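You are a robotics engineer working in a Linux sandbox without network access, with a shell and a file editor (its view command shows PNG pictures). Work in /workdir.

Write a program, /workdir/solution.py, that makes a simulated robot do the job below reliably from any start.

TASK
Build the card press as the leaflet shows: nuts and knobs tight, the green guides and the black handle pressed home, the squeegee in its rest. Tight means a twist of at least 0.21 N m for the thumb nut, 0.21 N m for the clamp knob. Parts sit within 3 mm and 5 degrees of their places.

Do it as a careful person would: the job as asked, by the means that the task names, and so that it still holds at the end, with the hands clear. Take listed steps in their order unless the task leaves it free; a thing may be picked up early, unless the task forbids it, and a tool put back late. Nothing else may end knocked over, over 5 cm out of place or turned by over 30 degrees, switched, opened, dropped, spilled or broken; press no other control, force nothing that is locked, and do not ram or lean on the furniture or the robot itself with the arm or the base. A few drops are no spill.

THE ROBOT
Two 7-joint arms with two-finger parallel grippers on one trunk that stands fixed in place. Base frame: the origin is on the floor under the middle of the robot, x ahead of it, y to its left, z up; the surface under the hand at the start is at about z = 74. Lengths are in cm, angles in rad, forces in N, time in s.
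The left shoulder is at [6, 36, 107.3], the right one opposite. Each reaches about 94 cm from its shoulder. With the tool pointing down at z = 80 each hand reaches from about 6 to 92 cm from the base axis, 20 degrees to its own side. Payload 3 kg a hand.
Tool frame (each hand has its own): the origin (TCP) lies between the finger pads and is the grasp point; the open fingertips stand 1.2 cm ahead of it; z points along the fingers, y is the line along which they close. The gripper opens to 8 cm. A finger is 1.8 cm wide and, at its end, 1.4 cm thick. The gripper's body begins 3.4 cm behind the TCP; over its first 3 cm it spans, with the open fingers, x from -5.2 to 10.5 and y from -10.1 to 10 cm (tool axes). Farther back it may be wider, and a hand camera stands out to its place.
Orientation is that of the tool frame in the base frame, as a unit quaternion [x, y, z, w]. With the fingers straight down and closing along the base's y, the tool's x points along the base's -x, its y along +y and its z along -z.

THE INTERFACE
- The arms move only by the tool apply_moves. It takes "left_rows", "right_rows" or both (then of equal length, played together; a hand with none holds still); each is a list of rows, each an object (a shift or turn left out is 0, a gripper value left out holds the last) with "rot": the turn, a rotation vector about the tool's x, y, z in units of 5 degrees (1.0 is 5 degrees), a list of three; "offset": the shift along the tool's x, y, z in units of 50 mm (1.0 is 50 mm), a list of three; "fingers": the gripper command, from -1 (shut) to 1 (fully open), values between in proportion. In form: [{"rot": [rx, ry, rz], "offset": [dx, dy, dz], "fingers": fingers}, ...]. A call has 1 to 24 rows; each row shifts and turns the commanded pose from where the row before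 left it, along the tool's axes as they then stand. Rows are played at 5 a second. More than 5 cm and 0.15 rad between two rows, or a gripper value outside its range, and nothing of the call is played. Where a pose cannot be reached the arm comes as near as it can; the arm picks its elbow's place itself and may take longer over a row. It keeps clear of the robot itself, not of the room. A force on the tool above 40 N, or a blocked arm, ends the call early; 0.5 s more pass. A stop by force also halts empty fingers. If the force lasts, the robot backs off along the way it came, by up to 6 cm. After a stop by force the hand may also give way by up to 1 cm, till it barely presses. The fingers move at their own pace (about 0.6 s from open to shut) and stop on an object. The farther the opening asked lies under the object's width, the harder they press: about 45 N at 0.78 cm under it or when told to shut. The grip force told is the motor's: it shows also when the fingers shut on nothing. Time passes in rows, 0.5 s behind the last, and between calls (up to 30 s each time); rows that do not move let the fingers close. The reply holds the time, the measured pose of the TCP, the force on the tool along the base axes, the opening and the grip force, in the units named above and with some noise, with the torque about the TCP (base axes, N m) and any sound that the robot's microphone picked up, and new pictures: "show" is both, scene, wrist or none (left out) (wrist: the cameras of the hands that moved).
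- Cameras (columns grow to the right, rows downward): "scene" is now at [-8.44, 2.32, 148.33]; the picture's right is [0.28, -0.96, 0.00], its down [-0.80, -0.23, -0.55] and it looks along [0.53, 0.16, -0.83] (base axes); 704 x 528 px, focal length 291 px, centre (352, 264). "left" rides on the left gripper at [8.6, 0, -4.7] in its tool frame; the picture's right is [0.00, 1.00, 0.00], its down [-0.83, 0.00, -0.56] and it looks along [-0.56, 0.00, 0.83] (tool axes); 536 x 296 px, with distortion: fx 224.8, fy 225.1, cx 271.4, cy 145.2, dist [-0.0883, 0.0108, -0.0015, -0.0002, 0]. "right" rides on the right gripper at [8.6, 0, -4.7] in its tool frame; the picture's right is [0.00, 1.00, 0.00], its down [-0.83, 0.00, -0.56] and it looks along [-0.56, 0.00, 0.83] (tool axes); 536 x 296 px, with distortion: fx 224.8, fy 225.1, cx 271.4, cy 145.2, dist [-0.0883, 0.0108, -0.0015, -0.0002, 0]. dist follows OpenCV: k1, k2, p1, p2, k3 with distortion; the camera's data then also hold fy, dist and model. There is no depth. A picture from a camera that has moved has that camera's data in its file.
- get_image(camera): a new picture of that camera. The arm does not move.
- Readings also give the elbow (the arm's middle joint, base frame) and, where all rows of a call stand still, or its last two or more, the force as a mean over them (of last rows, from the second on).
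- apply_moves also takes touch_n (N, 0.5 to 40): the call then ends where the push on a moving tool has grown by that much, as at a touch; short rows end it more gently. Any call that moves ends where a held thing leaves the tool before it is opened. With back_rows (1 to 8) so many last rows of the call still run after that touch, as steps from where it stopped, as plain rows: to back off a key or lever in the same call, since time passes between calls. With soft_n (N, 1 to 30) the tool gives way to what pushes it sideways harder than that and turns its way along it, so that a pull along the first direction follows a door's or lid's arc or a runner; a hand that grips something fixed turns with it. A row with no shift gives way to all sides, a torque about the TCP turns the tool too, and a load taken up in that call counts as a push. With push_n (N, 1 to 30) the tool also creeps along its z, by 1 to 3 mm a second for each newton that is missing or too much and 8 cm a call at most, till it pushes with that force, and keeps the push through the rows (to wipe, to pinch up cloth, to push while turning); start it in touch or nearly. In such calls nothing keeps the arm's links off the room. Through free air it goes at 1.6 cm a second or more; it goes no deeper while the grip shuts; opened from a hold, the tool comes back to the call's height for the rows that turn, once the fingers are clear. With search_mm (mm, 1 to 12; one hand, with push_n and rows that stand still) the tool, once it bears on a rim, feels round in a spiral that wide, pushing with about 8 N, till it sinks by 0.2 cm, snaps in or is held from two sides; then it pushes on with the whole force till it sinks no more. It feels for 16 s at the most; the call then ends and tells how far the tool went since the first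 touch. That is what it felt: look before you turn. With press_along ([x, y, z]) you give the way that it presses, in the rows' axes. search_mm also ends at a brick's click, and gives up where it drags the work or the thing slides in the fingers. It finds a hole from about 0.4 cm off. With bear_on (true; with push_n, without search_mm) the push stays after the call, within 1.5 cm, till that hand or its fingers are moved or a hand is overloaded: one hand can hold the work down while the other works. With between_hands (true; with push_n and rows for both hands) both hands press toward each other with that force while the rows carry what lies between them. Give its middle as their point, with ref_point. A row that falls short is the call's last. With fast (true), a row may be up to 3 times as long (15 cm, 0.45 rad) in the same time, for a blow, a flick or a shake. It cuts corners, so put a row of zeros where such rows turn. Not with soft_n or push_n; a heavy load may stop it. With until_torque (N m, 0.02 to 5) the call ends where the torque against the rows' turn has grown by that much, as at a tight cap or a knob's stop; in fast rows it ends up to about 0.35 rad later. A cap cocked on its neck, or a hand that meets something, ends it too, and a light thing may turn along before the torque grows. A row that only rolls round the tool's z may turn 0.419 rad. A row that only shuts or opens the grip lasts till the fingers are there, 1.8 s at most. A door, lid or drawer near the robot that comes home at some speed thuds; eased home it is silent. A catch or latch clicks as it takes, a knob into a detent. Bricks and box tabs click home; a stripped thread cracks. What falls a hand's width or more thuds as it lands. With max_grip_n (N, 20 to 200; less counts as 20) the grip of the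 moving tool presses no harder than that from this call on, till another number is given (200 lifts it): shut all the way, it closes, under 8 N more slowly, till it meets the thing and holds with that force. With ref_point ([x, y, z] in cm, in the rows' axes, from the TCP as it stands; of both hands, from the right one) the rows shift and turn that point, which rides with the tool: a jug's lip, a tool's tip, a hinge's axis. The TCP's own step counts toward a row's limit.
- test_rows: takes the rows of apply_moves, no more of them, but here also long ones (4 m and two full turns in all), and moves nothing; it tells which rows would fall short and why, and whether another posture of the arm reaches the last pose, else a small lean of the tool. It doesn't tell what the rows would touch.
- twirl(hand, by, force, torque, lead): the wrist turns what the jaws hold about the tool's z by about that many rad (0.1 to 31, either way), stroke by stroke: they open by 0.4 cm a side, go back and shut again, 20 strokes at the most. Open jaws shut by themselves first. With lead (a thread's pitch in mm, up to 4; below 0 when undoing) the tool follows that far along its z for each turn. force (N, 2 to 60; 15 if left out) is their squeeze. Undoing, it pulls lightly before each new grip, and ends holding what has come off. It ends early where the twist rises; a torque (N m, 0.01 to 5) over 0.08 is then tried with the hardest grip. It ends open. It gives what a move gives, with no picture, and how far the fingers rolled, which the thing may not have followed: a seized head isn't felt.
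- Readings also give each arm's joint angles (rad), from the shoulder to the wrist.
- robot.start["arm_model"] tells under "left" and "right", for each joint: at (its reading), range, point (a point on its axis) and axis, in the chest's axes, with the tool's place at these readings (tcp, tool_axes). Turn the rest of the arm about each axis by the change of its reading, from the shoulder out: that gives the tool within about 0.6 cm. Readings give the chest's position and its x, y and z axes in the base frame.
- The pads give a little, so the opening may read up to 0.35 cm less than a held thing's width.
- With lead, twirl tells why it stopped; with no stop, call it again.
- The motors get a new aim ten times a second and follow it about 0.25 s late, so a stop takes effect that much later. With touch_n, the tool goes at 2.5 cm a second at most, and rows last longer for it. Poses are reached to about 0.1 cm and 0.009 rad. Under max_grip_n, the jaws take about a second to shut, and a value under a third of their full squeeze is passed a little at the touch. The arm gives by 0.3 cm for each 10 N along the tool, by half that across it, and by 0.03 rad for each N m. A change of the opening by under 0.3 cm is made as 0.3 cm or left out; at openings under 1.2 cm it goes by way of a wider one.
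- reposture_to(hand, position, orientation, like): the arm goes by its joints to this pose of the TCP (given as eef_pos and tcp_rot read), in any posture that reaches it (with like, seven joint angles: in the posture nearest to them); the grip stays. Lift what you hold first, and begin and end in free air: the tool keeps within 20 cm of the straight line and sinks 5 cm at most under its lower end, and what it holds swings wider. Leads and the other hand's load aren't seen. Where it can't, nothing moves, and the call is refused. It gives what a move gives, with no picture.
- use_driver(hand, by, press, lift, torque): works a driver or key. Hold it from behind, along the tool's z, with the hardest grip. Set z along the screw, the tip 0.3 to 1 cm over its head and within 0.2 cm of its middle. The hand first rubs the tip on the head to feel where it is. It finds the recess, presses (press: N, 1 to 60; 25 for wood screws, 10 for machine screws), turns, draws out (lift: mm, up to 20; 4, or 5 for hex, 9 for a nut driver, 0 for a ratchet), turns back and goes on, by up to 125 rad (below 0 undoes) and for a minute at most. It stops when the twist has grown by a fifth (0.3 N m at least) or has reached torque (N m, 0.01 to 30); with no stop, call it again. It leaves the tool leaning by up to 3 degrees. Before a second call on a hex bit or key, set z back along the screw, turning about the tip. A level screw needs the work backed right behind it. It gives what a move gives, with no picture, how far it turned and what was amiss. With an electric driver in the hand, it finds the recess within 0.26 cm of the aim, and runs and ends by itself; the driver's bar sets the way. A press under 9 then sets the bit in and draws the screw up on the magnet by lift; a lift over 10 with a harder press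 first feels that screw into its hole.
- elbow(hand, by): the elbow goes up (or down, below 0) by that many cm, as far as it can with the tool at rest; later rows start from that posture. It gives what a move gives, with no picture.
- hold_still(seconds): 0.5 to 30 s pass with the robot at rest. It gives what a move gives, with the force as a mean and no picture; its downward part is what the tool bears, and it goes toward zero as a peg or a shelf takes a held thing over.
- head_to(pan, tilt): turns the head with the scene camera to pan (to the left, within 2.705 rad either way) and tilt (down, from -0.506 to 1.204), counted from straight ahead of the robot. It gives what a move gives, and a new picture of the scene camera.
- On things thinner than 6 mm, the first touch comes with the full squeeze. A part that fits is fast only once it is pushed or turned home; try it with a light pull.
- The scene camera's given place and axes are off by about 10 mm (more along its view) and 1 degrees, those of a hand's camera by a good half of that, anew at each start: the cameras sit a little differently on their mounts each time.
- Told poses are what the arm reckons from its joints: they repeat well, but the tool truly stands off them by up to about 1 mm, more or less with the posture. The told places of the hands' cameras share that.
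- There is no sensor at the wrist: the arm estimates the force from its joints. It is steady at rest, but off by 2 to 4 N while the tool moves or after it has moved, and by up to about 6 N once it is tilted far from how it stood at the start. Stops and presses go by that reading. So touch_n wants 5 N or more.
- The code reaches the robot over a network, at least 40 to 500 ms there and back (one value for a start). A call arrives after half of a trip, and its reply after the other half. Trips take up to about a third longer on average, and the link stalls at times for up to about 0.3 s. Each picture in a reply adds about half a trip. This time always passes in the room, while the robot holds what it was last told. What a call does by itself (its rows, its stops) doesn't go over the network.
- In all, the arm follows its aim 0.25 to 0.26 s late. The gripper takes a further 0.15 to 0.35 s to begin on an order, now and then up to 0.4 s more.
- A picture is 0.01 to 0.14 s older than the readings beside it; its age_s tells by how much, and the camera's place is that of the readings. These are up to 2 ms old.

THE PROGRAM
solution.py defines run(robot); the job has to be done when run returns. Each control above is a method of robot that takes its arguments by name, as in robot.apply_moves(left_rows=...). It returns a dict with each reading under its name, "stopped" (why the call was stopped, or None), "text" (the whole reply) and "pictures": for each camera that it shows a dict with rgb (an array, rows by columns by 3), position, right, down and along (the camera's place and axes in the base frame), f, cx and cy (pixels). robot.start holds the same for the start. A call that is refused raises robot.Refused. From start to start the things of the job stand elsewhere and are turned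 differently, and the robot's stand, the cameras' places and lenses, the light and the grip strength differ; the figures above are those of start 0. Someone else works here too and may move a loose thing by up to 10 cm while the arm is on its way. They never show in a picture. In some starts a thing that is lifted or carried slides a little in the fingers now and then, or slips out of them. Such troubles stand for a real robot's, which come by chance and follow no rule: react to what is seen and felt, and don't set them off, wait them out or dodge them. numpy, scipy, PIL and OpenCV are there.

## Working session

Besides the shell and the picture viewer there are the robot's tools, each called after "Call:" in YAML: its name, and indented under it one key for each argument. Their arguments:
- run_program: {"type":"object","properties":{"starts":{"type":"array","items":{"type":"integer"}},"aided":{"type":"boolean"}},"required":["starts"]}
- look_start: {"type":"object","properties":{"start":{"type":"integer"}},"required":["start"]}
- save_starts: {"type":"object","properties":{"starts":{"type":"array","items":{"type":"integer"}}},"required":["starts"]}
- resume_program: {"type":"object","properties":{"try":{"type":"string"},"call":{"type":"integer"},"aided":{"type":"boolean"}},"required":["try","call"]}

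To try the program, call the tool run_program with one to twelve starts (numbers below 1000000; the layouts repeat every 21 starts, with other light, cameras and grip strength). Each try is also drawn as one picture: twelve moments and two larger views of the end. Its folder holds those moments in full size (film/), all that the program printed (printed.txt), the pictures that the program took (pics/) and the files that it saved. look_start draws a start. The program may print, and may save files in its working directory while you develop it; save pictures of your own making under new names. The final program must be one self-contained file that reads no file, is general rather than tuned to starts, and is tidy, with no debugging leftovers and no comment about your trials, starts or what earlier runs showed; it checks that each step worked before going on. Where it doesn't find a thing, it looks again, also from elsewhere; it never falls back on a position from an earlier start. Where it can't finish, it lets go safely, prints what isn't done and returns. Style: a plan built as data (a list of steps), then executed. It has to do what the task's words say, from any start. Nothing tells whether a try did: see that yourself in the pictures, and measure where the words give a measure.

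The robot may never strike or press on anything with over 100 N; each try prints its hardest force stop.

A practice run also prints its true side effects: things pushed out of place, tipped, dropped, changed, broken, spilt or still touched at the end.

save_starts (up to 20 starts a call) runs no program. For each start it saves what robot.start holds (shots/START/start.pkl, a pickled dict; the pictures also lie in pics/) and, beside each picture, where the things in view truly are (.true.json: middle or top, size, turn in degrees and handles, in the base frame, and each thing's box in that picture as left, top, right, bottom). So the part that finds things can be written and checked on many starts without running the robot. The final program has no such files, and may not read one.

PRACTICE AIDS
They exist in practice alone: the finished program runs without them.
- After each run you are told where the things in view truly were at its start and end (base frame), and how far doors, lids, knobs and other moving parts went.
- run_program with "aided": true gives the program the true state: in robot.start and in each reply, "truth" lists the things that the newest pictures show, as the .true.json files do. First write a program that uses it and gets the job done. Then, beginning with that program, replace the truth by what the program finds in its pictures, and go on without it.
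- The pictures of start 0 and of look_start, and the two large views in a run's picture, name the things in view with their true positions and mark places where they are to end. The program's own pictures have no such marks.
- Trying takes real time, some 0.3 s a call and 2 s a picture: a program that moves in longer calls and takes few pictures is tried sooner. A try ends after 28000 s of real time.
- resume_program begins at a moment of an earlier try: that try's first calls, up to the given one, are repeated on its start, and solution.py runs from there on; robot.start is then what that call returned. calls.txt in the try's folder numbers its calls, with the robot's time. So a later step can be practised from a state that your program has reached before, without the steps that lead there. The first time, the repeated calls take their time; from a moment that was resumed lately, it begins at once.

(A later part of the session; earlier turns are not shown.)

```bash
cd /workdir/src && cat g_plan.py h_skill.py
```

```text
# ---------------------------------------------------------------- choosing grasps

STEEPEST = 58
REGRASP = 12
# How much wider than a part the fingers open, the room around them, and the cost of not having it.
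GAPES = (0.4, 0, np.inf), (0.7, 0.15, 6), (1.4, 0.45, 1.5)


def tilt(tools):
    return angle(tools[..., :3, 2], -Z)


def finger_room(tools, widths, heights, within=0):
    return heights.headroom(tools, finger_points(widths), within) > 0.07


def room_cost(tools, widths, heights):
    """How cramped the hand is at each pose around a part of that width; infinite without room."""
    widths = np.broadcast_to(widths, len(tools))
    cost = np.where(tilt(tools) < STEEPEST, (tilt(tools) / 25) ** 2 + tilt(tools) / 25, np.inf)
    for lift, gape, within, penalty in [(0, 0, 0, np.inf), (1.5, *GAPES[0])] + [(0, *entry) for entry in GAPES]:
        left = np.flatnonzero(cost < np.inf)
        raised = shifted(tools[left], lift * way_up(tools[left]))
        cost[left[~finger_room(raised, widths[left] + gape, heights, within)]] += penalty
    for within, needed, penalty in ((0.45, 0.2, np.inf), (1.5, 0.6, 1.5)):
        left = np.flatnonzero(cost < np.inf)
        cost[left[heights.headroom(tools[left], PALM_POINTS, within) < needed]] += penalty
    return cost


def opening(tool, width, heights):
    """The widest opening around a part of that width for which there is room."""
    gapes = [gape for gape, within, _ in GAPES if finger_room(tool[None], width + gape, heights, within)[0]]
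    return min(8, width + max(gapes, default=GAPES[0][0]))


def pose_cost(arms, tools, widths, heights):
    """For each arm, the cost of working at each tool pose and of coming down to it."""
    room = room_cost(tools, widths, heights)
    free = np.flatnonzero(room < np.inf)
    costs = np.tile(room, (len(arms), 1))
    for arm, cost in zip(arms, costs):
        cost[free] += np.maximum(arm.strain(tools[free], heights), arm.strain(shifted(tools[free], 5 * Z), heights))
    return costs


def grasp_costs(arms, kind, at, heights, allowed=np.s_[:]):
    """By arm and grasp, for a part at this pose: the least cost, and the tool pose that has it."""
    tools = kind.tools(at)
    costs = np.full((len(arms), *tools.shape[:2]), np.inf)
    widths = np.repeat(kind.widths[allowed], tools.shape[1])
    costs[:, allowed] = pose_cost(arms, tools[allowed].reshape(-1, 4, 4), widths, heights).reshape(len(arms), -1, tools.shape[1])
    return costs.min(2), tools[np.arange(len(tools)), costs.argmin(2)]


def rough_grasp(arms, kind, at, heights):
    """The cost, the arm, the tool pose and the width of any grasp that gets hold of a part that lies
    awkwardly. The part may turn as the fingers shut."""
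    skin, options = carry(at, kind.skin), []
    points = np.unique(np.round([point for hold in kind.holds for point in hold.points]), axis=0)
    points = [kind.middle, *(point for point in points if length(point) > 1.5)]
    for point, yaw, pitch, depth in itertools.product(points, range(0, 360, 10), SOME_PITCH, (0.25, 0.55, 0.85)):
        spot, rot = carry(at, point), tool_turn(yaw, pitch)
        along, across, _ = ((skin - spot) @ tool_turn(yaw)).T
        across = across[abs(along) < 1.6 + abs(pitch) / 30]
        tool = pose(spot + rot @ [0, (across.min() + across.max()) / 2, -depth], rot)
        options.append((tool, np.ptp(across), np.ptp(across) + length(point - kind.middle) + 6 * depth))
    tools, widths, costs = map(np.array, zip(*options))
    costs = np.where(widths < 7.4, costs, np.inf) + pose_cost(arms, tools, widths, heights)
    arm, best = np.unravel_index(costs.argmin(), costs.shape)
    dbg('rough', kind.name, costs.min(), HANDS[arm], widths[best], P(tools[best] @ pose(rot=DOWN)))
    return costs.min(), arms[arm], tools[best], widths[best]


LEVEL = HeightMap([box((5, 65), (-30, 30), (0, 1))])
LEVEL_SPOT = np.array([35, 0, 1])


def release(kind, grip, width, up, highest=0.15):
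    """The cost and the tool pose for letting go of a held part on a floor at the origin, so that it
    comes to lie with this direction of it up. It may hang that high over the floor."""
    ups = kind.symmetries[:, :3, :3] @ unit(up) @ grip[:3, :3].T
    up = ups[ups[:, 2].argmin()]
    lean = angle(up, -Z)
    if lean > STEEPEST + kind.slack:
        return np.inf, None
    slacks = np.linspace(0, min(lean, kind.slack), 3)
    tools = np.array([pose(rot=DOWN @ turn(unit(np.cross(up, -Z)) * (lean - slack))) for slack in slacks])
    below, fingers = (-(tools[:, 2, :3] @ points.T).min(1)
                      for points in (carry(grip, kind.shape.corners), finger_points(width + 1.4)))
    hang = np.clip(fingers + 0.1 - below, 0, highest)
    tools[:, 2, 3] = below + hang
    costs = room_cost(shifted(tools, LEVEL_SPOT), width, LEVEL) + slacks / 4 + 8 * hang
    return costs.min(), tools[costs.argmin()]


class Handling:
    """The ways to bring a kind of part to its goal: in one grasp, or by setting it down in between
    to turn it over or to change hands."""

    def __init__(self, scene, kind, goal, heights):
        self.scene, self.arms, self.kind, self.goal = scene, scene.arms, kind, goal
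        self.direct = grasp_costs(self.arms, kind, goal, heights, kind.fitting)[0]
        arrive = np.array([[release(kind, inverse(grasp), width, up)[0]
                            for grasp, width in zip(kind.grasps, kind.widths)] for up in kind.lies])
        leave = np.array([self.level_costs(rest) for rest in kind.rests])
        self.onward = self.direct + kind.costs
        for _ in kind.lies:
            self.from_rest = (leave + self.onward.min(0)).min(1)
            self.onward = np.minimum(self.direct, REGRASP + (arrive + self.from_rest[:, None]).min(0)) + kind.costs

    def level_costs(self, lying):
        """The cost of each grasp of the part as it lies on a free floor at the origin."""
        tools = self.kind.tools(shifted(lying, LEVEL_SPOT))
        widths = np.repeat(self.kind.widths, tools.shape[1])
        return room_cost(tools.reshape(-1, 4, 4), widths, LEVEL).reshape(len(tools), -1).min(1)

    def first_grasp(self, at, heights):
        """The cost, the arm, the tool pose and the width of the best grasp of a part at this pose."""
        costs, tools = grasp_costs(self.arms, self.kind, at, heights, self.onward.min(0) < np.inf)
        costs += self.onward
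        arm, grasp = np.unravel_index(costs.argmin(), costs.shape)
        dbg_plan(self, arm, grasp, costs, tools, at)
        return costs.min(), self.arms[arm], tools[arm, grasp], self.kind.widths[grasp]

    def goal_tool(self, arm):
        """The best tool pose that puts the held part at its goal; None if this grip will not do."""
        if self.kind.axial and angle(arm.grip[:3, 2], -Z) > 8:
            return None
        spins = np.array([pose(rot=turn(Z * spin)) for spin in range(0, 360, 10)])
        tools = self.goal @ (spins if self.kind.axial else self.kind.symmetries) @ inverse(arm.grip)
        costs = pose_cost([arm], shifted(tools, 0.1 * Z), arm.width, self.scene.heights())[0]
        return tools[costs.argmin()] if costs.min() < np.inf else None

    def resting_place(self, arm, aside):
        """The pose in which to let go of the held part so that a better grasp can follow. Put aside, it
        keeps its lie and stays off the base. Without room anywhere, it goes back to where it was."""
        kind, heights = self.kind, self.scene.heights()
        places = np.array([pose(spot, turn(Z * yaw)) for spot in self.scene.free_spots(kind.shape.radius, aside)
                           for yaw in range(0, 360, 30)])
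        options = []
        for up, onward in [(arm.source[2, :3], 99), *([] if aside else zip(kind.lies, self.from_rest))]:
            cost, tool = release(kind, arm.grip, arm.width, up, 0.6)
            if cost < np.inf and len(places):
                options.append((cost + onward, tool))
        for _, tool in sorted(options, key=lambda option: option[0]):
            costs = pose_cost([arm], places @ tool, arm.width, heights)[0]
            lying = kind.grounded(kind.levelled(tool @ arm.grip))
            likely = np.argsort(self.level_costs(lying) + self.onward.min(0))[:4]

            def total(number):
                onward = grasp_costs(self.arms, kind, places[number] @ lying, heights, likely)[0] + self.onward
                return costs[number] + min(99, onward.min())
            if costs.min() < np.inf:
                dbg('rest', P(lying))
                return places[min(np.argsort(costs)[:60], key=total)] @ tool @ arm.grip
        return arm.source


# ---------------------------------------------------------------- handling parts

TWIST = 0.38


@dataclass
class Step:
    """A part and its place on the base. way: how far above that place it first meets what takes it;
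    finish: what makes it fast; on: the earlier part that takes it; pitch: that of its thread, in mm."""
    name: str
    spot: tuple
    way: float
    finish: str = "lay"
    on: str = None
    yaw: float = 0
    pitch: float = 0

    @property
    def place(self):
        return pose(self.spot, turn(Z * self.yaw))


def upright(at):
    return pose(at[:3, 3], swing(at[:3, 2], np.sign(at[2, 2]) * Z) @ at[:3, :3])


def nearest_alike(kind, at, other):
    """Of the poses in which a part looks as at this one, the nearest to the other."""
    if kind.fold > 12:
        return pose(at[:3, 3], swing(other[:3, 2], at[:3, 2]) @ other[:3, :3])
    return min(at @ kind.symmetries, key=lambda alike: length(difference(other, alike)[3:]))


class Builder(Workplace):
    """Carries out the steps of the plan."""

    def prepare(self, plan):
        self.parts = [Part(KINDS[step.name]) for step in plan]
        self.find_base()
        overview = self.overview(self.calibrate())
        self.find_leaflet(overview)
        self.take_stock(overview, self.table + ANY_FLOOR[:1])

    def carrier(self, step):
        return next((part for part in self.parts if part.kind.name == step.on and part.seated), None)

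    def goal(self, step):
        """The place of a step's part, with the play of the part that takes it."""
        carrier = self.carrier(step)
        return (carrier.pose @ inverse(carrier.seated.place) if carrier else self.base) @ step.place

    def miss(self, part, step):
        """How far a part is off its place: sideways, upward, leaning and turned."""
        goal = self.goal(step)
        off = difference(goal, nearest_alike(part.kind, part.pose, goal))
        dbg('miss', step.name, off, dbg_true(step.name, goal[:3, 3]).get('centre'))
        return length(off[:2]), off[2], length(off[3:5]), 0 if part.kind.axial else abs(off[5])

    def grasp(self, part, handling):
        """Measure a loose part and shut the fingers on it. Gives the arm, and whether the grasp is exact."""
        kind, heights = part.kind, self.heights(part)
        cost, arm, tool, width = handling.first_grasp(part.pose, heights)
        if cost == np.inf:
            arm, tool = self.nearer_arm(part.pose[:3, 3]), pose(rot=DOWN)
        views = self.look_around(arm, part, heading(-tool[:3, 0]))
        self.measure(part, views)
        cost, arm, tool, width = handling.first_grasp(part.pose, heights)
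        exact = cost < np.inf
        if not exact:
            cost, arm, tool, width = rough_grasp(self.arms, kind, part.pose, heights)
        if cost == np.inf:
            raise Setback(f"the fingers cannot get at the {kind.name}")
        self.go(arm, shifted(tool, 3.2 * way_up(tool)), opening(tool, width, heights))
        before, view = part.pose, arm.look()
        self.measure(part, views + [view])
        part.pose = nearest_alike(kind, part.pose, before)
        change = difference(before, part.pose)
        dbg('follow', change)
        if length(change[:3]) > 0.4 or length(change[3:]) > 8 or rating(kind, part.pose, [view], self.solids(part)) < 0.18:
            raise Setback(f"the {kind.name} does not lie as it seemed to")
        tool = part.pose @ inverse(before) @ tool
        if not (arm.settle(shifted(tool, 2.5 * way_up(tool))) and arm.move(tool, 2.5, touch_n=8)):
            arm.shunned.append(tool)
            raise Setback(f"the fingers met something on the way to the {kind.name}")
        arm.grip = inverse(arm.pose) @ part.pose
        arm.open_to(0, max_grip_n=200)
        arm.load, arm.source, part.pose = part, part.pose, None
        return arm, exact

    def check_grip(self, arm):
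        """See how the held part sits in the fingers. Gives the view, or None if that does not show it."""
        kind, view = arm.load.kind, arm.look()
        if arm.width < 0.3:
            raise Setback(f"the {kind.name} is not in the fingers")
        fits = [fit(kind.shape, arm.pose, [view], (5, 4, 3, 2, 1.5), (0.1, 0.1, 0.01, 0.7, 0.7, 0.7), within=arm.grip)]
        fits += [fit(kind.shape, shifted(arm.pose, -slid * Z), [view], (9, 6, 4, 3, 2, 1.5), (0.5, 0.1, 0.5, 3, 10, 3),
                     within=arm.grip) for slid in (0, 0.5)]
        scores = [edge_score(kind.shape, at, [view]) for at in fits]
        best = np.argmax(np.add(scores, [0.15, 0, 0]))
        dbg_grip(arm, fits[best], scores[best], view, np.array(scores))
        if scores[best] < 0.33:
            return None
        arm.grip = inverse(arm.pose) @ fits[best]
        view.hand_solids += [solid.moved(fits[best]) for solid in kind.shape.solids]
        return view

    def set_down(self, arm, lying):
        part = arm.load
        self.go(arm, shifted(lying @ inverse(arm.grip), 3 * Z))
        self.check_grip(arm)
        arm.move(shifted(lying @ inverse(arm.grip), 0.03 * Z), 2.5, touch_n=7)
        arm.let_go()
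        part.pose = self.settled(part.kind, part.pose)
        arm.rise(3)

    def insert(self, arm, tool, step):
        """Bring the held part over its place, take aim again, and lower it as far as it goes."""
        carrier, within = self.carrier(step), inverse(self.goal(step)) @ tool @ arm.grip
        self.go(arm, shifted(tool, (step.way + 1.2) * Z))
        view = self.check_grip(arm)
        if not view:
            raise Setback(f"the {step.name} has shifted in the fingers")
        self.track_base([view])
        if carrier:
            before = carrier.pose
            carrier.pose = fit(carrier.kind.shape, carrier.pose, [view], (6, 4, 3, 2, 1.5),
                               (0.1, 0.1, 0.005, 1e-3, 1e-3, 0.2), self.solids(carrier))
            dbg('carrier', difference(before, carrier.pose), edge_score(carrier.kind.shape, carrier.pose, [view], self.solids(carrier)))
        tool = self.goal(step) @ within @ inverse(arm.grip)
        entered = tool[2, 3] + {"lay": 0.3, "press": 0.5, "screw": 1}[step.finish]
        arm.settle(shifted(tool, (step.way + 0.3) * Z))
        arm.move(tool, 1.2, touch_n=9)
        dbg('inserted', difference(tool @ arm.grip, arm.pose @ arm.grip))
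        if arm.pose[2, 3] > entered:
            arm.play([arm.aim] * 5, push_n=10, search_mm=3, press_along=(-arm.aim[2, :3]).tolist())
            dbg('searched', difference(tool @ arm.grip, arm.pose @ arm.grip))
        if arm.pose[2, 3] > entered or arm.width < 0.3:
            raise Setback(f"the {step.name} does not go in")

    def lay(self, arm, step):
        arm.let_go()

    def press(self, arm, step):
        """Push the part with the shut fingertips till it snaps home."""
        part, snaps = arm.load, arm.snaps
        arm.let_go()
        part.pose[2, 3] = self.goal(step)[2, 3]
        top = pose(part.pose[:3, 3] + Z * (part.kind.shape.corners[:, 2].max() + 1.2), upright(arm.aim))
        arm.move(shifted(top, 1.2 * Z), 6)
        arm.open_to(0)
        for force in (29, 34):
            arm.move(shifted(top, 0.7 * Z), 2)
            arm.move(shifted(top, -1.8 * Z), 0.6, touch_n=force)
            dbg('pressed', arm.pose[2, 3] - top[2, 3], arm.snaps - snaps)
            if arm.snaps > snaps:
                break

    def screw(self, arm, step):
        """Run a nut down its stud till it takes the twist asked."""
        part, seat = arm.load, self.goal(step)[2, 3]
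        part.pose, arm.load = arm.pose @ arm.grip, None
        part.pose[2, 3] = seat
        arm.call("twirl", by=12, torque=TWIST, lead=step.pitch)
        for _ in range(7):
            if arm.stopped:
                break
            arm.move(upright(shifted(arm.aim, (seat + 0.85 - arm.aim[2, 3]) * Z)))
            arm.call("twirl", by=31, torque=TWIST, lead=0.1)
        slipped = re.search(r"at about ([\d.]+) N m", arm.stopped)
        if not ("torque asked" in arm.stopped or slipped and float(slipped[1]) > 0.75 * TWIST):
            raise Setback(f"the {step.name} is not tight")

    def bring(self, part, step):
        """Put a part into its place, turning it over or changing hands as needed. Gives the arm."""
        handling = Handling(self, part.kind, self.goal(step), self.heights(part))
        for _ in range(6):
            aside, above, lean, _ = self.miss(part, step)
            arm, exact = self.grasp(part, handling)
            if step.finish != "lay" and aside < 0.8 and above < step.way - 0.4 and lean < 12:
                return arm
            arm.rise(3)
            known = exact and self.check_grip(arm)
            tool = handling.goal_tool(arm) if known else None
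            if tool is not None:
                self.insert(arm, tool, step)
                return arm
            self.set_down(arm, handling.resting_place(arm, aside=not known))
        raise Setback(f"the {step.name} would not turn the right way up")

    def choose(self, step):
        """The part for a step: one that lies on the base already, or else the handiest."""
        kind = KINDS[step.name]
        loose = [part for part in self.parts if part.kind is kind and not part.seated]
        if all(part.pose is None for part in loose):
            self.find(loose[0])
        handling = Handling(self, kind, self.goal(step), self.heights())
        return min((part for part in loose if part.pose is not None),
                   key=lambda part: (not self.over_base(part.pose[:3, 3], 0.5),
                                     handling.first_grasp(part.pose, self.heights(part))[0]))

    def clear_base(self, but):
        """Take loose parts that have come to lie on the base off it."""
        for part in self.parts:
            if part is not but and not part.seated and part.pose is not None and self.over_base(part.pose[:3, 3], 0.5):
                handling = Handling(self, part.kind, self.base @ part.kind.rests[0], self.ground)
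                arm, _ = self.grasp(part, handling)
                arm.rise(3)
                self.set_down(arm, handling.resting_place(arm, aside=True))

    def sits(self, arm, part, step, yaw):
        views = self.look_around(arm, part, yaw)
        self.track_base(views)
        self.measure(part, views)
        aside, above, lean, turned = self.miss(part, step)
        dbg('RESULT', step.name, np.array([aside, above, lean, turned]))
        return np.hypot(aside, above) < 0.3 and max(lean, turned) < 4

    def build(self, step):
        part = self.choose(step)
        self.clear_base(but=part)
        arm = self.bring(part, step)
        getattr(self, step.finish)(arm, step)
        arm.rise(3)
        yaw = heading(-arm.aim[:3, 0])
        if not (self.sits(arm, part, step, yaw) or self.sits(arm, part, step, yaw + 120)):
            raise Setback(f"the {step.name} does not sit in its place")
        goal = self.goal(step)
        part.pose, part.seated = upright(nearest_alike(part.kind, part.pose, goal)), step
        part.pose[2, 3] = goal[2, 3]

    def free_hands(self):
        """Lift the hands clear, and put what they still hold back where it was."""
        for arm in self.arms:
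            if arm.load:
                arm.look()
                if arm.width < 0.3:
                    arm.load.last_seen, arm.load = arm.pose[:3, 3], None
            if arm.aim[2, 3] < self.table + 12:
                arm.rise(3)
            if arm.load:
                self.set_down(arm, arm.source)

    def recover(self):
        """After a setback: free the hands, and look at the place where it happened."""
        spot = min(self.arms, key=lambda arm: arm.aim[2, 3]).aim[:3, 3]
        self.free_hands()
        if self.over_base(spot, 5):
            self.relocate_base()
        self.look_over(spot)
```

```bash
cd /workdir/src && cat k_run.py dev_pre.py x_run.py off.py t1.py lg.sh res.py st.py vf.py build.sh
```

```text
# ---------------------------------------------------------------- the leaflet

PLAN = [*(Step("block", (10.5, 10.5 * side, 0.99), 4.4) for side in SIDES),
        Step("beam", (9.2, 0, 1.01), 1.9),
        *(Step("cover", (10.5, 10.5 * side, 2.41), 2.45) for side in SIDES),
        *(Step("nut", (12.6, 10.5 * side, 3.83), 1.57, "screw", pitch=1.25) for side in SIDES),
        *(Step("guide", hole + 0.21 * Z, 1.1, "press") for hole in GUIDE_HOLES),
        Step("screen", (-0.9, 0, 1.2), 1.8),
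        Step("bar", (7.9, 0, 2.42), 2.4, on="beam", yaw=90),
        *(Step("knob", (7.9, 5.5 * side, 4.08), 1.52, "screw", on="beam", pitch=1) for side in SIDES),
        Step("handle", (-7.9, 0, 4.02), 1.15, "press", on="screen"),
        Step("squeegee", (-13, 0, 3.68), 1.1)]
ATTEMPTS = 7


def persist(builder, action, recover):
    """Do something till it works, recovering after each setback. Tells whether it did."""
    for attempt in range(ATTEMPTS):
        try:
            if attempt and recover:
                builder.recover()
            action()
            return True
        except (Setback, builder.robot.Refused) as setback:
            dbg('SETBACK', setback)
            print("Setback:", setback)
    return False


def run(robot):
    builder, steps = Builder(robot), list(PLAN)
    if persist(builder, lambda: builder.prepare(PLAN), recover=False):
        while steps and persist(builder, lambda: builder.build(steps[0]), recover=True):
            print("In place:", steps.pop(0).name)
        persist(builder, builder.free_hands, recover=False)
        for arm in builder.arms:
            persist(builder, lambda: builder.park(arm), recover=False)
    print("Not done: " + ", ".join(step.name for step in steps) if steps else "The card press is built.")


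import pickle as _pk, time as _tm, os as _os
np.set_printoptions(precision=2, suppress=True, linewidth=220)
_D = dict(n=0, calls=0, t0=_tm.time(), clock=0, log=None, truth={})
def dbg(*a):
    if _D['log'] is None: _D['log'] = open('log.txt', 'w', buffering=1) if __name__ != '__main__' and not _os.environ.get('OFFLINE') else __import__('sys').stdout
    print('[%d %.0f %.0f]' % (_D['calls'], _D['clock'], _tm.time() - _D['t0']), *[round(float(x), 2) if isinstance(x, (float, np.floating)) else x for x in a], file=_D['log'])
def dbg_view(arm, picture, reply):
    if _os.environ.get('OFFLINE'): return
    _os.makedirs('views', exist_ok=True)
    arm.view.n = _D['n']; _D['truth'] = reply.get('truth') or []
    p = dict(picture); p['png'] = cv2.imencode('.png', p.pop('rgb'))[1]
    _pk.dump(dict(picture=p, hand=arm.hand, tool=arm.pose, width=arm.width, correction=arm.correction, truth=reply.get('truth'), mount=arm.mount), open('views/%03d.pkl' % _D['n'], 'wb'))
    _D['n'] += 1
def dbg_call(arm, what, options):
    _D['calls'] += 1
    lines = arm.text.split('\n')
    for l in lines:
        if l.startswith('clock'): _D['clock'] = float(l.split(':')[1])
    extra = [l for l in lines if not l.startswith(('clock', 'left_', 'right_', 'chest', 'head', 'left joints', 'right joints'))]
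    dbg('   ', arm.hand[0], what, {k: round(float(v), 2) if isinstance(v, float) else v for k, v in options.items() if v is not None and k != 'show'} or '', 'v%d' % (_D['n'] - 1) if 'show' in options else '', arm.pose[:3, 3], 'e', arm.pose[:3, 3] - arm.aim[:3, 3], turn_vector(arm.pose @ inverse(arm.aim)).round(1), 'F', arm.force.round(0), 'T', arm.torque, 'w', arm.width, round(arm.squeeze), *extra)
def dbg_save(name, data):
    if not _os.environ.get('OFFLINE'): _pk.dump(data, open(name + '.pkl', 'wb'))
def P(at):
    return '%s tilt %.1f/%.0f yaw %.1f' % (at[:3, 3], angle(at[:3, 2], Z), heading(at[:3, 2]), heading(at[:3, 0]))
_ALT = []
def dbg_alt(score, at):
    if _os.environ.get('OFFLINE'): _ALT.append((score, at))
def dbg_plan(h, arm, grasp, costs, tools, at):
    g = h.kind.grasps[grasp]
    dbg('plan', h.kind.name, P(at), '->', HANDS[arm], 'cost %.1f direct %.1f' % (costs.min(), h.direct[arm, grasp]), 'grasp', g[:3, 3], 'off %.0f w %.1f' % (angle(g[:3, 2], -Z), h.kind.widths[grasp]), 'tooltilt %.0f yaw %.0f' % (tilt(tools[arm, grasp]), heading(-tools[arm, grasp][:3, 0])))
_FITS = []
def dbg_fit(label, kind, at, views, score):
    if at is not None:
        _FITS.append((label, kind.name, at, [v.n for v in views], score, _D['calls'])); dbg_save('fits', _FITS)
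def dbg_measure(w, part, score, at, views, others):
    dbg_fit('measure', part.kind, at if at is not None else part.pose, views, score)
    if at is None: return dbg('measure', part.kind.name, 'nothing')
    dbg('measure', part.kind.name, score, np.array([rating(part.kind, at, [v], others) for v in views]), P(at), 'moved', (at - part.pose)[:3, 3], 'mid', carry(at, part.kind.middle))
def dbg_grip(arm, at, score, view, scores):
    dbg_fit('grip', arm.load.kind, at, [view], score)
    g = inverse(arm.pose) @ at
    dbg('grip', arm.load.kind.name, scores, g[:3, 3], 'change', (g - arm.grip)[:3, 3], turn_vector(g @ inverse(arm.grip)).round(1))
def dbg_checkpoint(w, number):
    state = dict(number=number, calls=_D['calls'], n=_D['n'], base=w.base, mat=w.mat, leaflet=w.leaflet, parts=[(p.kind.name, p.pose, p.last_seen, p.seated and 1 + [s is p.seated for s in _PLAN].index(True)) for p in w.parts],
                 arms=[dict(correction=a.correction, white=a.white, mounts=[np.mean(a.mounts, 0)] * 20, mount=a.mount, aim=a.aim) for a in w.arms], model=(w.robot.start['arm_model'], w.robot.start['chest position']))
    dbg_save('ck%d' % number, state); dbg_save('base', (w.base, [a.correction for a in w.arms])); dbg('=== STEP', number, _PLAN[number].name)
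def dbg_restore(w):
    state = _pk.loads(__import__('base64').b64decode(_RESUME))
    w.set_fixtures(state['mat'], state['leaflet']); w.set_base(state['base']); _D['calls'] = state['calls']
    w.parts = [Part(KINDS[n], p, l, s and _PLAN[s - 1]) for n, p, l, s in state['parts']]
    for a, d in zip(w.arms, state['arms']): a.__dict__.update(d)
def dbg_true(name, near):
    t = [t for t in _D['truth'] if name in t['name']]
    return min(t, key=lambda t: length(np.subtract(t['centre'], near))) if t else {}
def dbg_keys(reply):
    if 'strokes' in reply['text']: dbg('keys', [k for k in reply if not k.startswith(('left', 'right', 'chest'))])


_build, _prepare, _run = Builder.build, Builder.prepare, run
def _b(self, step):
    number = [s is step for s in _PLAN].index(True)
    if _D.get('step') != number: dbg_checkpoint(self, number)
    _D['step'] = number
    _build(self, step)
def _p(self, plan):
    if self.robot.start['clock'] > 1: dbg_restore(self)
    else: _prepare(self, _PLAN)
Builder.build, Builder.prepare, _PLAN = _b, _p, list(PLAN)
def run(robot):
    first = 0
    if robot.start['clock'] > 1:
        state = _pk.loads(__import__('base64').b64decode(_RESUME)); first = state['number']
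        robot.start.setdefault('arm_model', state['model'][0]); robot.start.setdefault('chest position', state['model'][1])
    PLAN[:] = _PLAN[first:LAST]
    global print
    print = lambda *a, _print=print, **k: _print(*a, **k) if 'file' in k or a[0] != 'In place:' else None
    _run(robot)
import os, sys, pickle, glob, json
os.environ['OFFLINE']='1'
sys.path.insert(0,'/workdir')
from solution import *
def loadview(run, n, corr=None):
    d = pickle.load(open('/workdir/runs/%s/views/%03d.pkl' % (run, n), 'rb'))
    p = dict(d['picture']); p['rgb'] = cv2.imdecode(p['png'], 1)
    c = d['correction'] if corr is None else corr[HANDS.index(d['hand'])]
    v = View(p, c, [s.moved(d['tool']) for s in finger_solids(d['width'], 0.15)])
    v.raw = p['rgb']; v.tool = d['tool']; v.hand = d['hand']; v.truth = d['truth']; v.n = n; v.width = d['width']; v.mount = d['mount']
    return v
def loadrun(run):
    base, corr = pickle.load(open('/workdir/runs/%s/base.pkl' % run, 'rb'))[:2]
    n = len(glob.glob('/workdir/runs/%s/views/*.pkl' % run))
    if os.path.exists('/workdir/runs/%s/ck0.pkl' % run): n = 33; base = pickle.load(open('/workdir/runs/%s/ck0.pkl' % run, 'rb'))['base']
    return base, corr, [loadview(run, k, corr) for k in range(n)]
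def grid(ims, cols, name=None):
    h = max(i.shape[0] for i in ims); w = max(i.shape[1] for i in ims)
    rows = -(-len(ims) // cols); out = np.zeros((rows * h, cols * w, 3), np.uint8)
    for k, i in enumerate(ims):
        i = np.clip(i, 0, 255).astype(np.uint8)
        if i.ndim == 2: i = np.dstack([i] * 3)
        out[k // cols * h:k // cols * h + i.shape[0], k % cols * w:k % cols * w + i.shape[1]] = i
    if name: cv2.imwrite('/workdir/v/%s.png' % name, out[..., ::-1])
    return out
def tag(im, text, at=(3, 14), col=(255, 255, 0)):
    im = np.ascontiguousarray(np.clip(im, 0, 255).astype(np.uint8))
    cv2.putText(im, str(text), at, 0, 0.45, (0, 0, 0), 3); cv2.putText(im, str(text), at, 0, 0.45, col, 1); return im
def draw(im, view, shape, at, s=1, col=(255, 0, 255), origin=(0, 0)):
    index, _ = shape.seen_from(carry(inverse(at), view.eye))
    pts = carry(at, shape.points[index]); pts = pts[view.shows(pts)] if len(pts) else pts
    for x, y in (view.project(pts) - origin + 0.5) * s:
        cv2.circle(im, (int(x), int(y)), 0 if s < 3 else 1, col, -1)
    return im
def crop(view, shape, at, size=200, col=(255, 0, 255), more=()):
    px = view.project(carry(at, shape.corners)); c = (px.min(0) + px.max(0)) / 2; r = int(max((px.max(0) - px.min(0)).max() * 0.7, 12))
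    o = c.astype(int) - r; s = size / (2 * r)
    im = cv2.warpAffine(view.raw, np.array([[s, 0, (0.5 - o[0]) * s - .5], [0, s, (0.5 - o[1]) * s - .5]]), (size, size), flags=cv2.INTER_CUBIC)
    for sh, a, cl in [(shape, at, col), *more]: draw(im, view, sh, a, s, cl, o)
    return im
RUNS = {k: ('009_start%d' if k < 12 else '010_start%d') % k for k in range(21)}; RUNS.update({12: '011_start12', 17: '015_start17'})
def truth(views):
    out = {}
    for v in views:
        for t in v.truth or []: out[(t['name'], tuple(t['centre']))] = t
    return list(out.values())
from off import *
import solution
# re-run 'measure' on stored fits
def world(run, step):
    ck = pickle.load(open('/workdir/runs/%s/ck%s.pkl' % (run, step), 'rb'))
    w = Scene(); w.set_fixtures(pickle.load(open('/workdir/runs/%s/ck0.pkl' % run, 'rb'))['base'], ck['leaflet']); w.set_base(ck['base']); w.parts = [Part(KINDS[n], *r) for n, *r in ck['parts']]
    return w, ck
if __name__ == '__main__':
    run = '015_start0'; w, ck = world(run, 16)
    for ns in ([197, 198], [199, 200], [201, 202]):
        vs = [loadview(run, n) for n in ns]
        for v in vs: v.white = ck['arms'][0]['white']
        part = [p for p in w.parts if p.kind.name == 'squeegee'][0]
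        goal = w.base @ pose([-13, 0, 3.7]); solution._ALT.clear()
        s, at = w.best_fit(part.kind, [goal], vs, w.solids(part))
        for s, a in solution._ALT: print('%.2f' % s, difference(goal, nearest_alike(part.kind, a, goal)))
        print()
#!/bin/bash
# lg.sh RUN from_call to_call [all]: compact log
awk -v a=$2 -v b=$3 '{n=substr($1,2)+0} n>=a && n<=b' /workdir/runs/$1/log.txt | { if [ -z "$4" ]; then grep -v "^\S* \S* \S*     [lr] \(elbow\|[0-9]\)[^sh]*\(width[^sh]*\)\?$" | grep -v " elbow "; else cat; fi; } | sed -e 's/^\[\([0-9]*\) [^]]*\] */\1 /' -e 's/ T \[[^]]*\]//' -e 's/stopped in row \([0-9]*\) ([a-z]* hand)/stop\1/' -e 's/; the commanded pose.*//' -e 's/the force on the tool changed by as much as was asked/touch/' -e 's/stops so far.*//' -e 's/  */ /g' | cut -c1-${W:-200}
import sys, base64, pickle
# usage: res.py run step [LAST]: writes x_opt.py for resuming
d = open('/workdir/runs/%s/ck%s.pkl' % (sys.argv[1], sys.argv[2]), 'rb').read()
open('x_opt.py', 'w').write('LAST = %s\n_RESUME = %r\n' % (sys.argv[3] if len(sys.argv) > 3 else 17, base64.b64encode(d)))
print('call', pickle.loads(d)['calls'])
import sys, re, glob, collections, numpy as np
np.set_printoptions(precision=2, suppress=True, linewidth=200)
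ins = collections.defaultdict(list); res = collections.defaultdict(list); tw = []
def vec(l): return [float(x) for x in re.search(r'\] \D*\[([^\]]*)\]', l).group(1).split()]
for f in sorted(glob.glob('/workdir/runs/%s_*/log.txt' % sys.argv[1])):
    name = None; k = f.split('start')[1].split('/')[0]; t = []
    for l in open(f):
        if '=== STEP' in l:
            if t: tw.append('%s:%s %s' % (k, name[0], ' '.join(t))); t = []
            name = l.split()[-1]
        if '] inserted' in l: ins[name].append(vec(l))
        if '] RESULT' in l: res[name].append(vec(l))
        if ' twirl {' in l:
            m = re.search(r'rolled: (\S+) strokes: \d+(.*)', l); t.append('%.0f' % float(m.group(1)) + m.group(2).replace(' stopped: the twist at the wrist rose to the torque asked for', '*')[:80])
for n in ins:
    print(n, 'z:', ' '.join('%.2f' % v for v in sorted(np.array(ins[n])[:, 2])).replace('0.', '.'))
    if res[n]: r = np.array(res[n]); print('     result mean', r.mean(0), 'max', abs(r).max(0))
print(' | '.join(tw))
from off import *
# usage: vf.py run first_call last_call [label] [size]
run = sys.argv[1]; a, b = int(sys.argv[2]), int(sys.argv[3]); lab = sys.argv[4] if len(sys.argv) > 4 else ''; size = int(sys.argv[5]) if len(sys.argv) > 5 else 240
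ims = []
for label, name, at, ns, score, call in pickle.load(open('/workdir/runs/%s/fits.pkl' % run, 'rb')):
    if a <= call <= b and lab in label + name:
        for n in ns: ims.append(tag(crop(loadview(run, n), KINDS[name].shape, at, size), '%d %s v%d %.2f' % (call, label[:1], n, score)))
grid(ims[:48], min(len(ims), 1500 // size), 'a')
#!/bin/bash
# usage: build.sh [extra files]: a development build with logging
cd /workdir/src; cat a_geom.py dev_pre.py [b-k]_*.py "$@" > ../solution.py; python3 -m py_compile ../solution.py
```

```bash
cd /workdir/src && for k in 1 2 6 12 14 17 18; do echo "== $k"; grep -h "SETBACK\|=== STEP" ../runs/016_start$k/log.txt | awk '/STEP/{s=$0;next}{if(s!="")print s; s=""; print}' | sed -e 's/^\[\([0-9]*\) [^]]*\] */\1 /' | cut -c1-120 | uniq -f1 -c; done
```

```text
== 1
      1 361 === STEP 10 guide
      1 431 SETBACK the guide does not sit in its place
      1 465 SETBACK the base is not where it was
      1 468 SETBACK the right hand did not get there: stopped in row 20 (right hand): the held thing left the tool; the commande
      1 497 SETBACK the fingers met something on the way to the guide
      1 529 SETBACK the base is not where it was
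      1 562 SETBACK the guide does not lie as it seemed to
      1 595 SETBACK the base is not where it was
== 2
      1 536 === STEP 16 squeegee
      7 541 SETBACK the right hand did not get there: 
== 6
      1 109 === STEP 2 beam
      1 135 SETBACK the beam does not sit in its place
      6 165 SETBACK the base is not where it was
== 12
      1 198 === STEP 6 nut
      1 209 SETBACK the nut is not in the fingers
      1 245 SETBACK the nut is not tight
      5 266 SETBACK the fingers cannot get at the nut
== 14
      1 109 === STEP 2 beam
      1 121 SETBACK the left hand did not get there: stopped in row 8 (left hand): the held thing left the tool; the commanded p
      1 447 === STEP 11 screen
      2 462 SETBACK the base is not where it was
      1 533 SETBACK the left hand did not get there: stopped in row 5 (left hand): the held thing left the tool; the commanded p
      3 564 SETBACK the base is not where it was
      1 676 SETBACK the screen does not go in
== 17
      1 154 === STEP 4 cover
      1 170 SETBACK the cover does not go in
      5 207 SETBACK the base is not where it was
      1 380 SETBACK the cover is not where it was
== 18
      1 432 === STEP 11 screen
      1 440 SETBACK the screen does not lie as it seemed to
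      6 462 SETBACK the base is not where it was
```

```bash
cd /workdir/src && W=230 ./lg.sh 016_start1 361 440; echo; W=230 ./lg.sh 016_start2 536 560 all
```

```text
361 track 0.58 0.48 [-0.02 0.08 -0.01 -0. -0. -0.23]
361 measure guide 0.53 [0.74 0.31] [38.72 7.37 77.13] tilt 0.2/173 yaw 69.3 moved [-0.1 0.09 0.02] mid [38.72 7.37 77.48]
361 miss guide [-0.02 -0.04 0.04 -0.03 -0.23 -0. ] [38.8, 7.5, 77.4]
361 RESULT guide [0.05 0.04 0.23 0. ]
361 === STEP 10 guide
361 plan guide [ 34.5 -27.36 76.22] tilt 114.0/132 yaw -47.7 -> left cost 47.4 direct inf grasp [ 0.59 0. -1.35] off 100 w 0.8 tooltilt 32 yaw -43
361 miss guide [ -8.3 -30.48 -0.87 -83.97 -77.1 0. ] [38.8, 7.5, 77.4]
361 plan guide [ 34.5 -27.36 76.22] tilt 114.0/132 yaw -47.7 -> left cost 47.4 direct inf grasp [ 0.59 0. -1.35] off 100 w 0.8 tooltilt 32 yaw -43
368 measure guide 0.57 [0.56 0.49] [ 34.55 -27.32 76.28] tilt 114.0/131 yaw -48.6 moved [0.05 0.04 0.06] mid [ 34.34 -27.08 76.13]
368 plan guide [ 34.55 -27.32 76.28] tilt 114.0/131 yaw -48.6 -> left cost 46.0 direct inf grasp [ 0.59 0. -1.35] off 100 w 0.8 tooltilt 20 yaw -46
370 measure guide 0.57 [0.56 0.47 0.55] [ 34.55 -27.34 76.23] tilt 114.0/132 yaw -48.4 moved [ 0. -0.02 -0.04] mid [ 34.34 -27.1 76.09]
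370 follow [ 0.04 0.01 0. -0.15 -0. -0. ]
372 l 6 {'touch_n': 8} [ 35.11 -28.18 77.28] e [ 0. 0.01 -0.03] [ 0. 0. -0.] F [-1. -0. 1.] w 1.47 0
375 grip guide [0.6 0.61 0.27] [1.2 0.02 0.79] change [-0.02 0.02 0. ] [ 0. -0.1 -0.3]
375 rest [-0.97 0.02 1.27] tilt 114.0/-180 yaw -33.1
378 grip guide [0.74 0.75 0.35] [1.19 0.01 0.8 ] change [-0.01 -0. 0. ] [ 0. -0.1 -0.2]
379 l 7 {'touch_n': 7} [ 50.51 -16.97 77.29] e [-0.01 0.03 0.05] [ 0.1 0.1 -0.1] F [-2. -1. 3.] w 0.67 26
381 miss guide [ 8.51 -19.56 -0.96 -57.76 98.29 -0. ] [38.8, 7.5, 77.4]
381 plan guide [ 51.36 -16.5 76.14] tilt 114.0/30 yaw 176.8 -> right cost 25.1 direct inf grasp [-0.47 0. 0.17] off 70 w 2.6 tooltilt 44 yaw 30
387 measure guide 0.4 [0.57 0.16] [ 51.4 -16.49 76.19] tilt 114.0/31 yaw 177.3 moved [0.05 0.02 0.06] mid [ 51.68 -16.32 76.05]
387 plan guide [ 51.4 -16.49 76.19] tilt 114.0/31 yaw 177.3 -> right cost 25.1 direct inf grasp [-0.47 0. 0.17] off 70 w 2.6 tooltilt 44 yaw 31
389 measure guide 0.43 [0.52 0.16 0.49] [ 51.36 -16.49 76.22] tilt 114.0/31 yaw 177.1 moved [-0.04 -0.01 0.02] mid [ 51.64 -16.33 76.07]
389 follow [-0. 0.01 -0.04 0.16 -0.04 -0. ]
391 r 6 {'touch_n': 8} [ 51.67 -16.38 76.58] e [ 0.01 -0.06 0.01] [-0.1 0. -0.2] F [ 0. 2. -0.] w 3.98 0
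394 grip guide [0.52 0.52 0.52] [-0.04 0.13 0.49] change [-0.02 0.07 -0. ] [-0. 0.1 0. ]
394 rest [0.22 0.13 1.09] tilt 48.0/0 yaw 22.0
397 grip guide [0.64 0.64 0.26] [-0.04 0.14 0.49] change [0. 0.01 0. ] [ 0. -0. -0.1]
398 r 6 {'touch_n': 7} [ 50.5 -17.08 76.46] e [-0.02 -0.08 -0.01] [-0.1 -0.2 0.3] F [1. 1. 0.] w 2.48 26
400 miss guide [ 7.43 -20.02 -1.13 -41.29 -24.47 -0. ] [38.8, 7.5, 77.4]
400 plan guide [ 50.27 -16.96 75.97] tilt 48.0/120 yaw 142.2 -> right cost 5.6 direct 0.0 grasp [0. 0. 1.55] off 0 w 1.4 tooltilt 48 yaw 120
404 measure guide 0.39 [0.52 0.21] [ 50.26 -16.81 75.93] tilt 48.0/121 yaw 121.1 moved [-0.01 0.15 -0.04] mid [ 50.13 -16.59 76.16]
404 plan guide [ 50.26 -16.81 75.93] tilt 48.0/121 yaw 121.1 -> right cost 5.6 direct 0.0 grasp [0. 0. 1.55] off 0 w 1.4 tooltilt 48 yaw 121
406 measure guide 0.45 [0.52 0.17 0.55] [ 50.24 -16.88 76.02] tilt 48.0/121 yaw 120.6 moved [-0.02 -0.06 0.09] mid [ 50.11 -16.65 76.26]
406 follow [-0.1 0.05 0.03 0.36 -0. -0. ]
408 r 6 {'touch_n': 8} [ 49.64 -15.91 77.06] e [-0.01 -0.02 -0. ] [ 0.1 -0. 0.2] F [ 0. -1. -2.] w 2.74 0
411 grip guide [0.61 0.7 0.69] [0.05 0.13 1.54] change [0.06 0.15 0. ] [ 0.4 -0.2 -0. ]
413 grip guide [0.66 0.79 0.26] [0.04 0.13 1.55] change [-0.01 -0. 0. ] [ 0.5 -0.2 -0. ]
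413 track 0.73 0.61 [-0.47 -0.03 0. 0. -0. 0.16]
415 r 6 {'touch_n': 9} [42.64 3.16 79.74] e [ 0.06 -0.01 1.09] [ 0. -0.1 0.1] F [ 1. -2. -1.] w 1.29 26 stop4: touch
415 inserted [-0.04 -0.05 1.09 -0.11 0. 0.1 ]
416 r 5 {'push_n': 10, 'search_mm': 3, 'press_along': [-0.005994035994246206, -0.01040247529261967, 0.999927927422915]} [43.06 3.16 78.7 ] e [ 0.42 0. -1.04] [ 0. -0.4 0.2] F [-1. -1. 1.] w 1.31 26 the right tool went since the fi
416 searched [-0.26 -0.42 0.05 -0.48 0.19 0.26]
421 r 21 {'touch_n': 29} [43.03 3.07 80.26] e [0.06 0.03 1.75] [-0. -0. -0.2] F [0. 0. 0.] w 0.0 20 heard: snap stop17: touch
421 pressed -0.05 1
426 track 0.48 0.38 [-0.13 0.06 0. 0. 0. -0.03]
426 measure guide 0.53 [0.72 0.33] [42.94 3.08 77.11] tilt 0.2/115 yaw 72.1 moved [-0.03 0.04 0.01] mid [42.94 3.08 77.46]
426 miss guide [ 0.6 -0.03 0.01 -0.17 -0.08 0. ] [43.0, 3.2, 77.4]
426 RESULT guide [0.6 0.01 0.19 0. ]
431 track 0.46 0.34 [ 0.12 -0.07 -0.01 -0. -0. -0.31]
431 measure guide 0.5 [0.37 0.63] [43.14 3.07 77.03] tilt 1.4/97 yaw 75.1 moved [ 0.2 -0.01 -0.08] mid [43.14 3.08 77.38]
431 miss guide [ 0.73 -0. -0.07 -1.37 -0.17 -0. ] [43.0, 3.2, 77.4]
431 RESULT guide [ 0.73 -0.07 1.39 0. ]
431 SETBACK the guide does not sit in its place

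536 l 1 v164 [34.99 10.85 85.61] e [ 0.03 0.03 -0.02] [-0. -0. 0.1] F [1. 1. 0.] w 8.0 0
536 track 0.79 0.72 [ 0.04 -0.02 0.01 0. 0. 0.04]
536 measure handle 0.58 [0.38 0.72] [35.49 12.94 80.94] tilt 0.0/4 yaw 30.5 moved [ 0.03 -0.02 0.04] mid [35.49 12.94 80.24]
536 miss handle [ 0.03 -0.01 0.03 0. -0. -0. ] None
536 RESULT handle [0.03 0.03 0. 0. ]
536 === STEP 16 squeegee
536 plan squeegee [30.01 41.99 78.55] tilt 2.1/-164 yaw 0.0 -> right cost 1.8 direct 0.7 grasp [-0. 0.05 1.3 ] off 10 w 1.6 tooltilt 11 yaw 90
536 miss squeegee [-0.39 29.01 -2.03 0.58 -2.04 0.19] [30.0, 42.0, 77.8]
536 plan squeegee [30.01 41.99 78.55] tilt 2.1/-164 yaw 0.0 -> right cost 1.8 direct 0.7 grasp [-0. 0.05 1.3 ] off 10 w 1.6 tooltilt 11 yaw 90
537 l 17 [ 39.66 74.08 103.85] e [-0.34 0.08 -0.13] [-0.1 -0.1 0.3] F [0. 0. 1.] w 8.0 0
538 r 24 {'width': 8} [25.85 33.13 88.3 ] e [ 0.85 -6.59 1.5 ] [-0.1 1.9 -1.8] F [ 1. -2. 0.] w 8.0 0 right hand out of reach, approached as far as the arm can: row 22 (row 22: the arm would meet the other arm; short by 2.0 cm and
539 r elbow {'by': 20} [25.9 33.13 88.29] e [ 0.05 0. -0.01] [ 0.2 -0.1 0.1] F [ 1. -1. -0.] w 8.0 0 right hand out of reach, approached as far as the arm can: row 1
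540 r 4 {'width': 8} [25.9 33.13 88.28] e [ 0.9 -6.59 1.48] [ 0. 1.8 -1.8] F [ 2. -1. 0.] w 8.0 0 right hand out of reach, approached as far as the arm can: row 1 (row 1: the arm would meet the other arm; short by 1.1 cm and 0.0 r
541 r elbow {'by': 20} [25.9 33.13 88.29] e [0. 0. 0.01] [-0. 0. 0.] F [ 2. -2. 0.] w 8.0 0 right hand out of reach, approached as far as the arm can: row 1
541 SETBACK the right hand did not get there: 
542 r 23 [ 40.4 -57.96 103.94] e [ 0.4 0.04 -0.04] [ 0.2 -0.2 0.3] F [ 2. -0. 0.] w 8.0 0
543 l 14 {'width': 8} [22.52 25.68 91.28] e [-0.04 0.01 -0.01] [ 0.3 -0.4 0.2] F [-0. 2. 1.] w 8.0 0
544 l 1 v165 [22.46 25.66 91.23] e [-0.1 -0.02 -0.06] [ 0.1 -0.3 0.3] F [-0. 2. 1.] w 8.0 0
545 l 7 {'width': 8} [22.09 40.58 95.17] e [-0.12 -0.07 -0.1 ] [-0.2 -0.2 0.1] F [1. 1. 1.] w 8.0 0
546 l 1 v166 [22.13 40.64 95.18] e [-0.08 -0. -0.09] [-0.1 -0.1 0. ] F [1. 1. 1.] w 8.0 0
547 l 5 {'width': 8} [33.99 40.68 91.7 ] e [-0.01 0.05 -0. ] [0. 0.2 0.2] F [-1. 0. 1.] w 8.0 0
548 l 1 v167 [34.01 40.69 91.68] e [ 0.02 0.06 -0.02] [0.1 0.2 0.2] F [-1. 0. 0.] w 8.0 0
549 l 5 {'width': 8} [34.06 26.65 91.7 ] e [ 0.06 0.02 -0. ] [-0.1 0. 0.1] F [0. 2. 2.] w 8.0 0
550 l 1 v168 [34.04 26.67 91.72] e [0.05 0.03 0.02] [-0.2 0.1 0.2] F [0. 2. 2.] w 8.0 0
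550 plan squeegee [30.01 41.99 78.55] tilt 2.1/-164 yaw 0.0 -> right cost 1.8 direct 0.7 grasp [-0. 0.05 1.3 ] off 10 w 1.6 tooltilt 11 yaw 90
550 miss squeegee [-0.39 29.01 -2.03 0.58 -2.04 0.19] [30.0, 42.0, 77.8]
550 plan squeegee [30.01 41.99 78.55] tilt 2.1/-164 yaw 0.0 -> right cost 1.8 direct 0.7 grasp [-0. 0.05 1.3 ] off 10 w 1.6 tooltilt 11 yaw 90
551 l 13 [ 39.82 74.12 103.86] e [-0.18 0.12 -0.12] [-0.3 -0. 0.3] F [ 0. -0. 1.] w 8.0 0
552 r 24 {'width': 8} [26.93 31.68 86.77] e [ 2.3 -5.85 1.07] [-0.3 1.9 -1.7] F [ 2. -3. 1.] w 8.0 0 right hand out of reach, approached as far as the arm can: row 22 (row 22: the arm would meet the other arm; short by 1.7 cm and 
553 r elbow {'by': 20} [27.04 31.71 86.75] e [ 0.11 0.03 -0.02] [ 0. -0. 0.] F [ 2. -2. -1.] w 8.0 0 right hand out of reach, approached as far as the arm can: row 1
554 r 3 {'width': 8} [27.04 31.72 86.75] e [ 2.41 -5.81 1.05] [-0.4 1.9 -1.8] F [ 1. -1. -0.] w 8.0 0 right hand out of reach, approached as far as the arm can: row 1 (row 1: the arm would meet the other arm; short by 1.6 cm and 0
555 r elbow {'by': 20} [27.04 31.71 86.75] e [ 0. -0.01 0. ] [0. 0. 0.] F [ 1. -1. -1.] w 8.0 0 right hand out of reach, approached as far as the arm can: row 1
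555 SETBACK the right hand did not get there: 
556 r 22 [ 39.96 -58.08 103.75] e [-0.04 -0.08 -0.23] [0.5 0. 0.1] F [ 1. -2. 1.] w 8.0 0
557 r elbow {'by': 20} [ 39.96 -58.03 103.74] e [-0.04 -0.03 -0.24] [0.3 0. 0.1] F [ 2. -2. -0.] w 8.0 0 right hand out of reach, approached as far as the arm can: row 1
558 l 14 {'width': 8} [23.68 25.25 91.28] e [-0.01 0.04 -0.01] [ 0.2 -0.1 0.4] F [-0. 2. 2.] w 8.0 0
559 l 1 v169 [23.69 25.14 91.29] e [-0. -0.07 0.01] [-0.1 -0.1 0.3] F [0. 2. 2.] w 8.0 0
560 l 7 {'width': 8} [23.71 39.21 91.22] e [ 0.02 -0. -0.07] [-0.2 -0.2 0.4] F [1. 1. 0.] w 8.0 0
```

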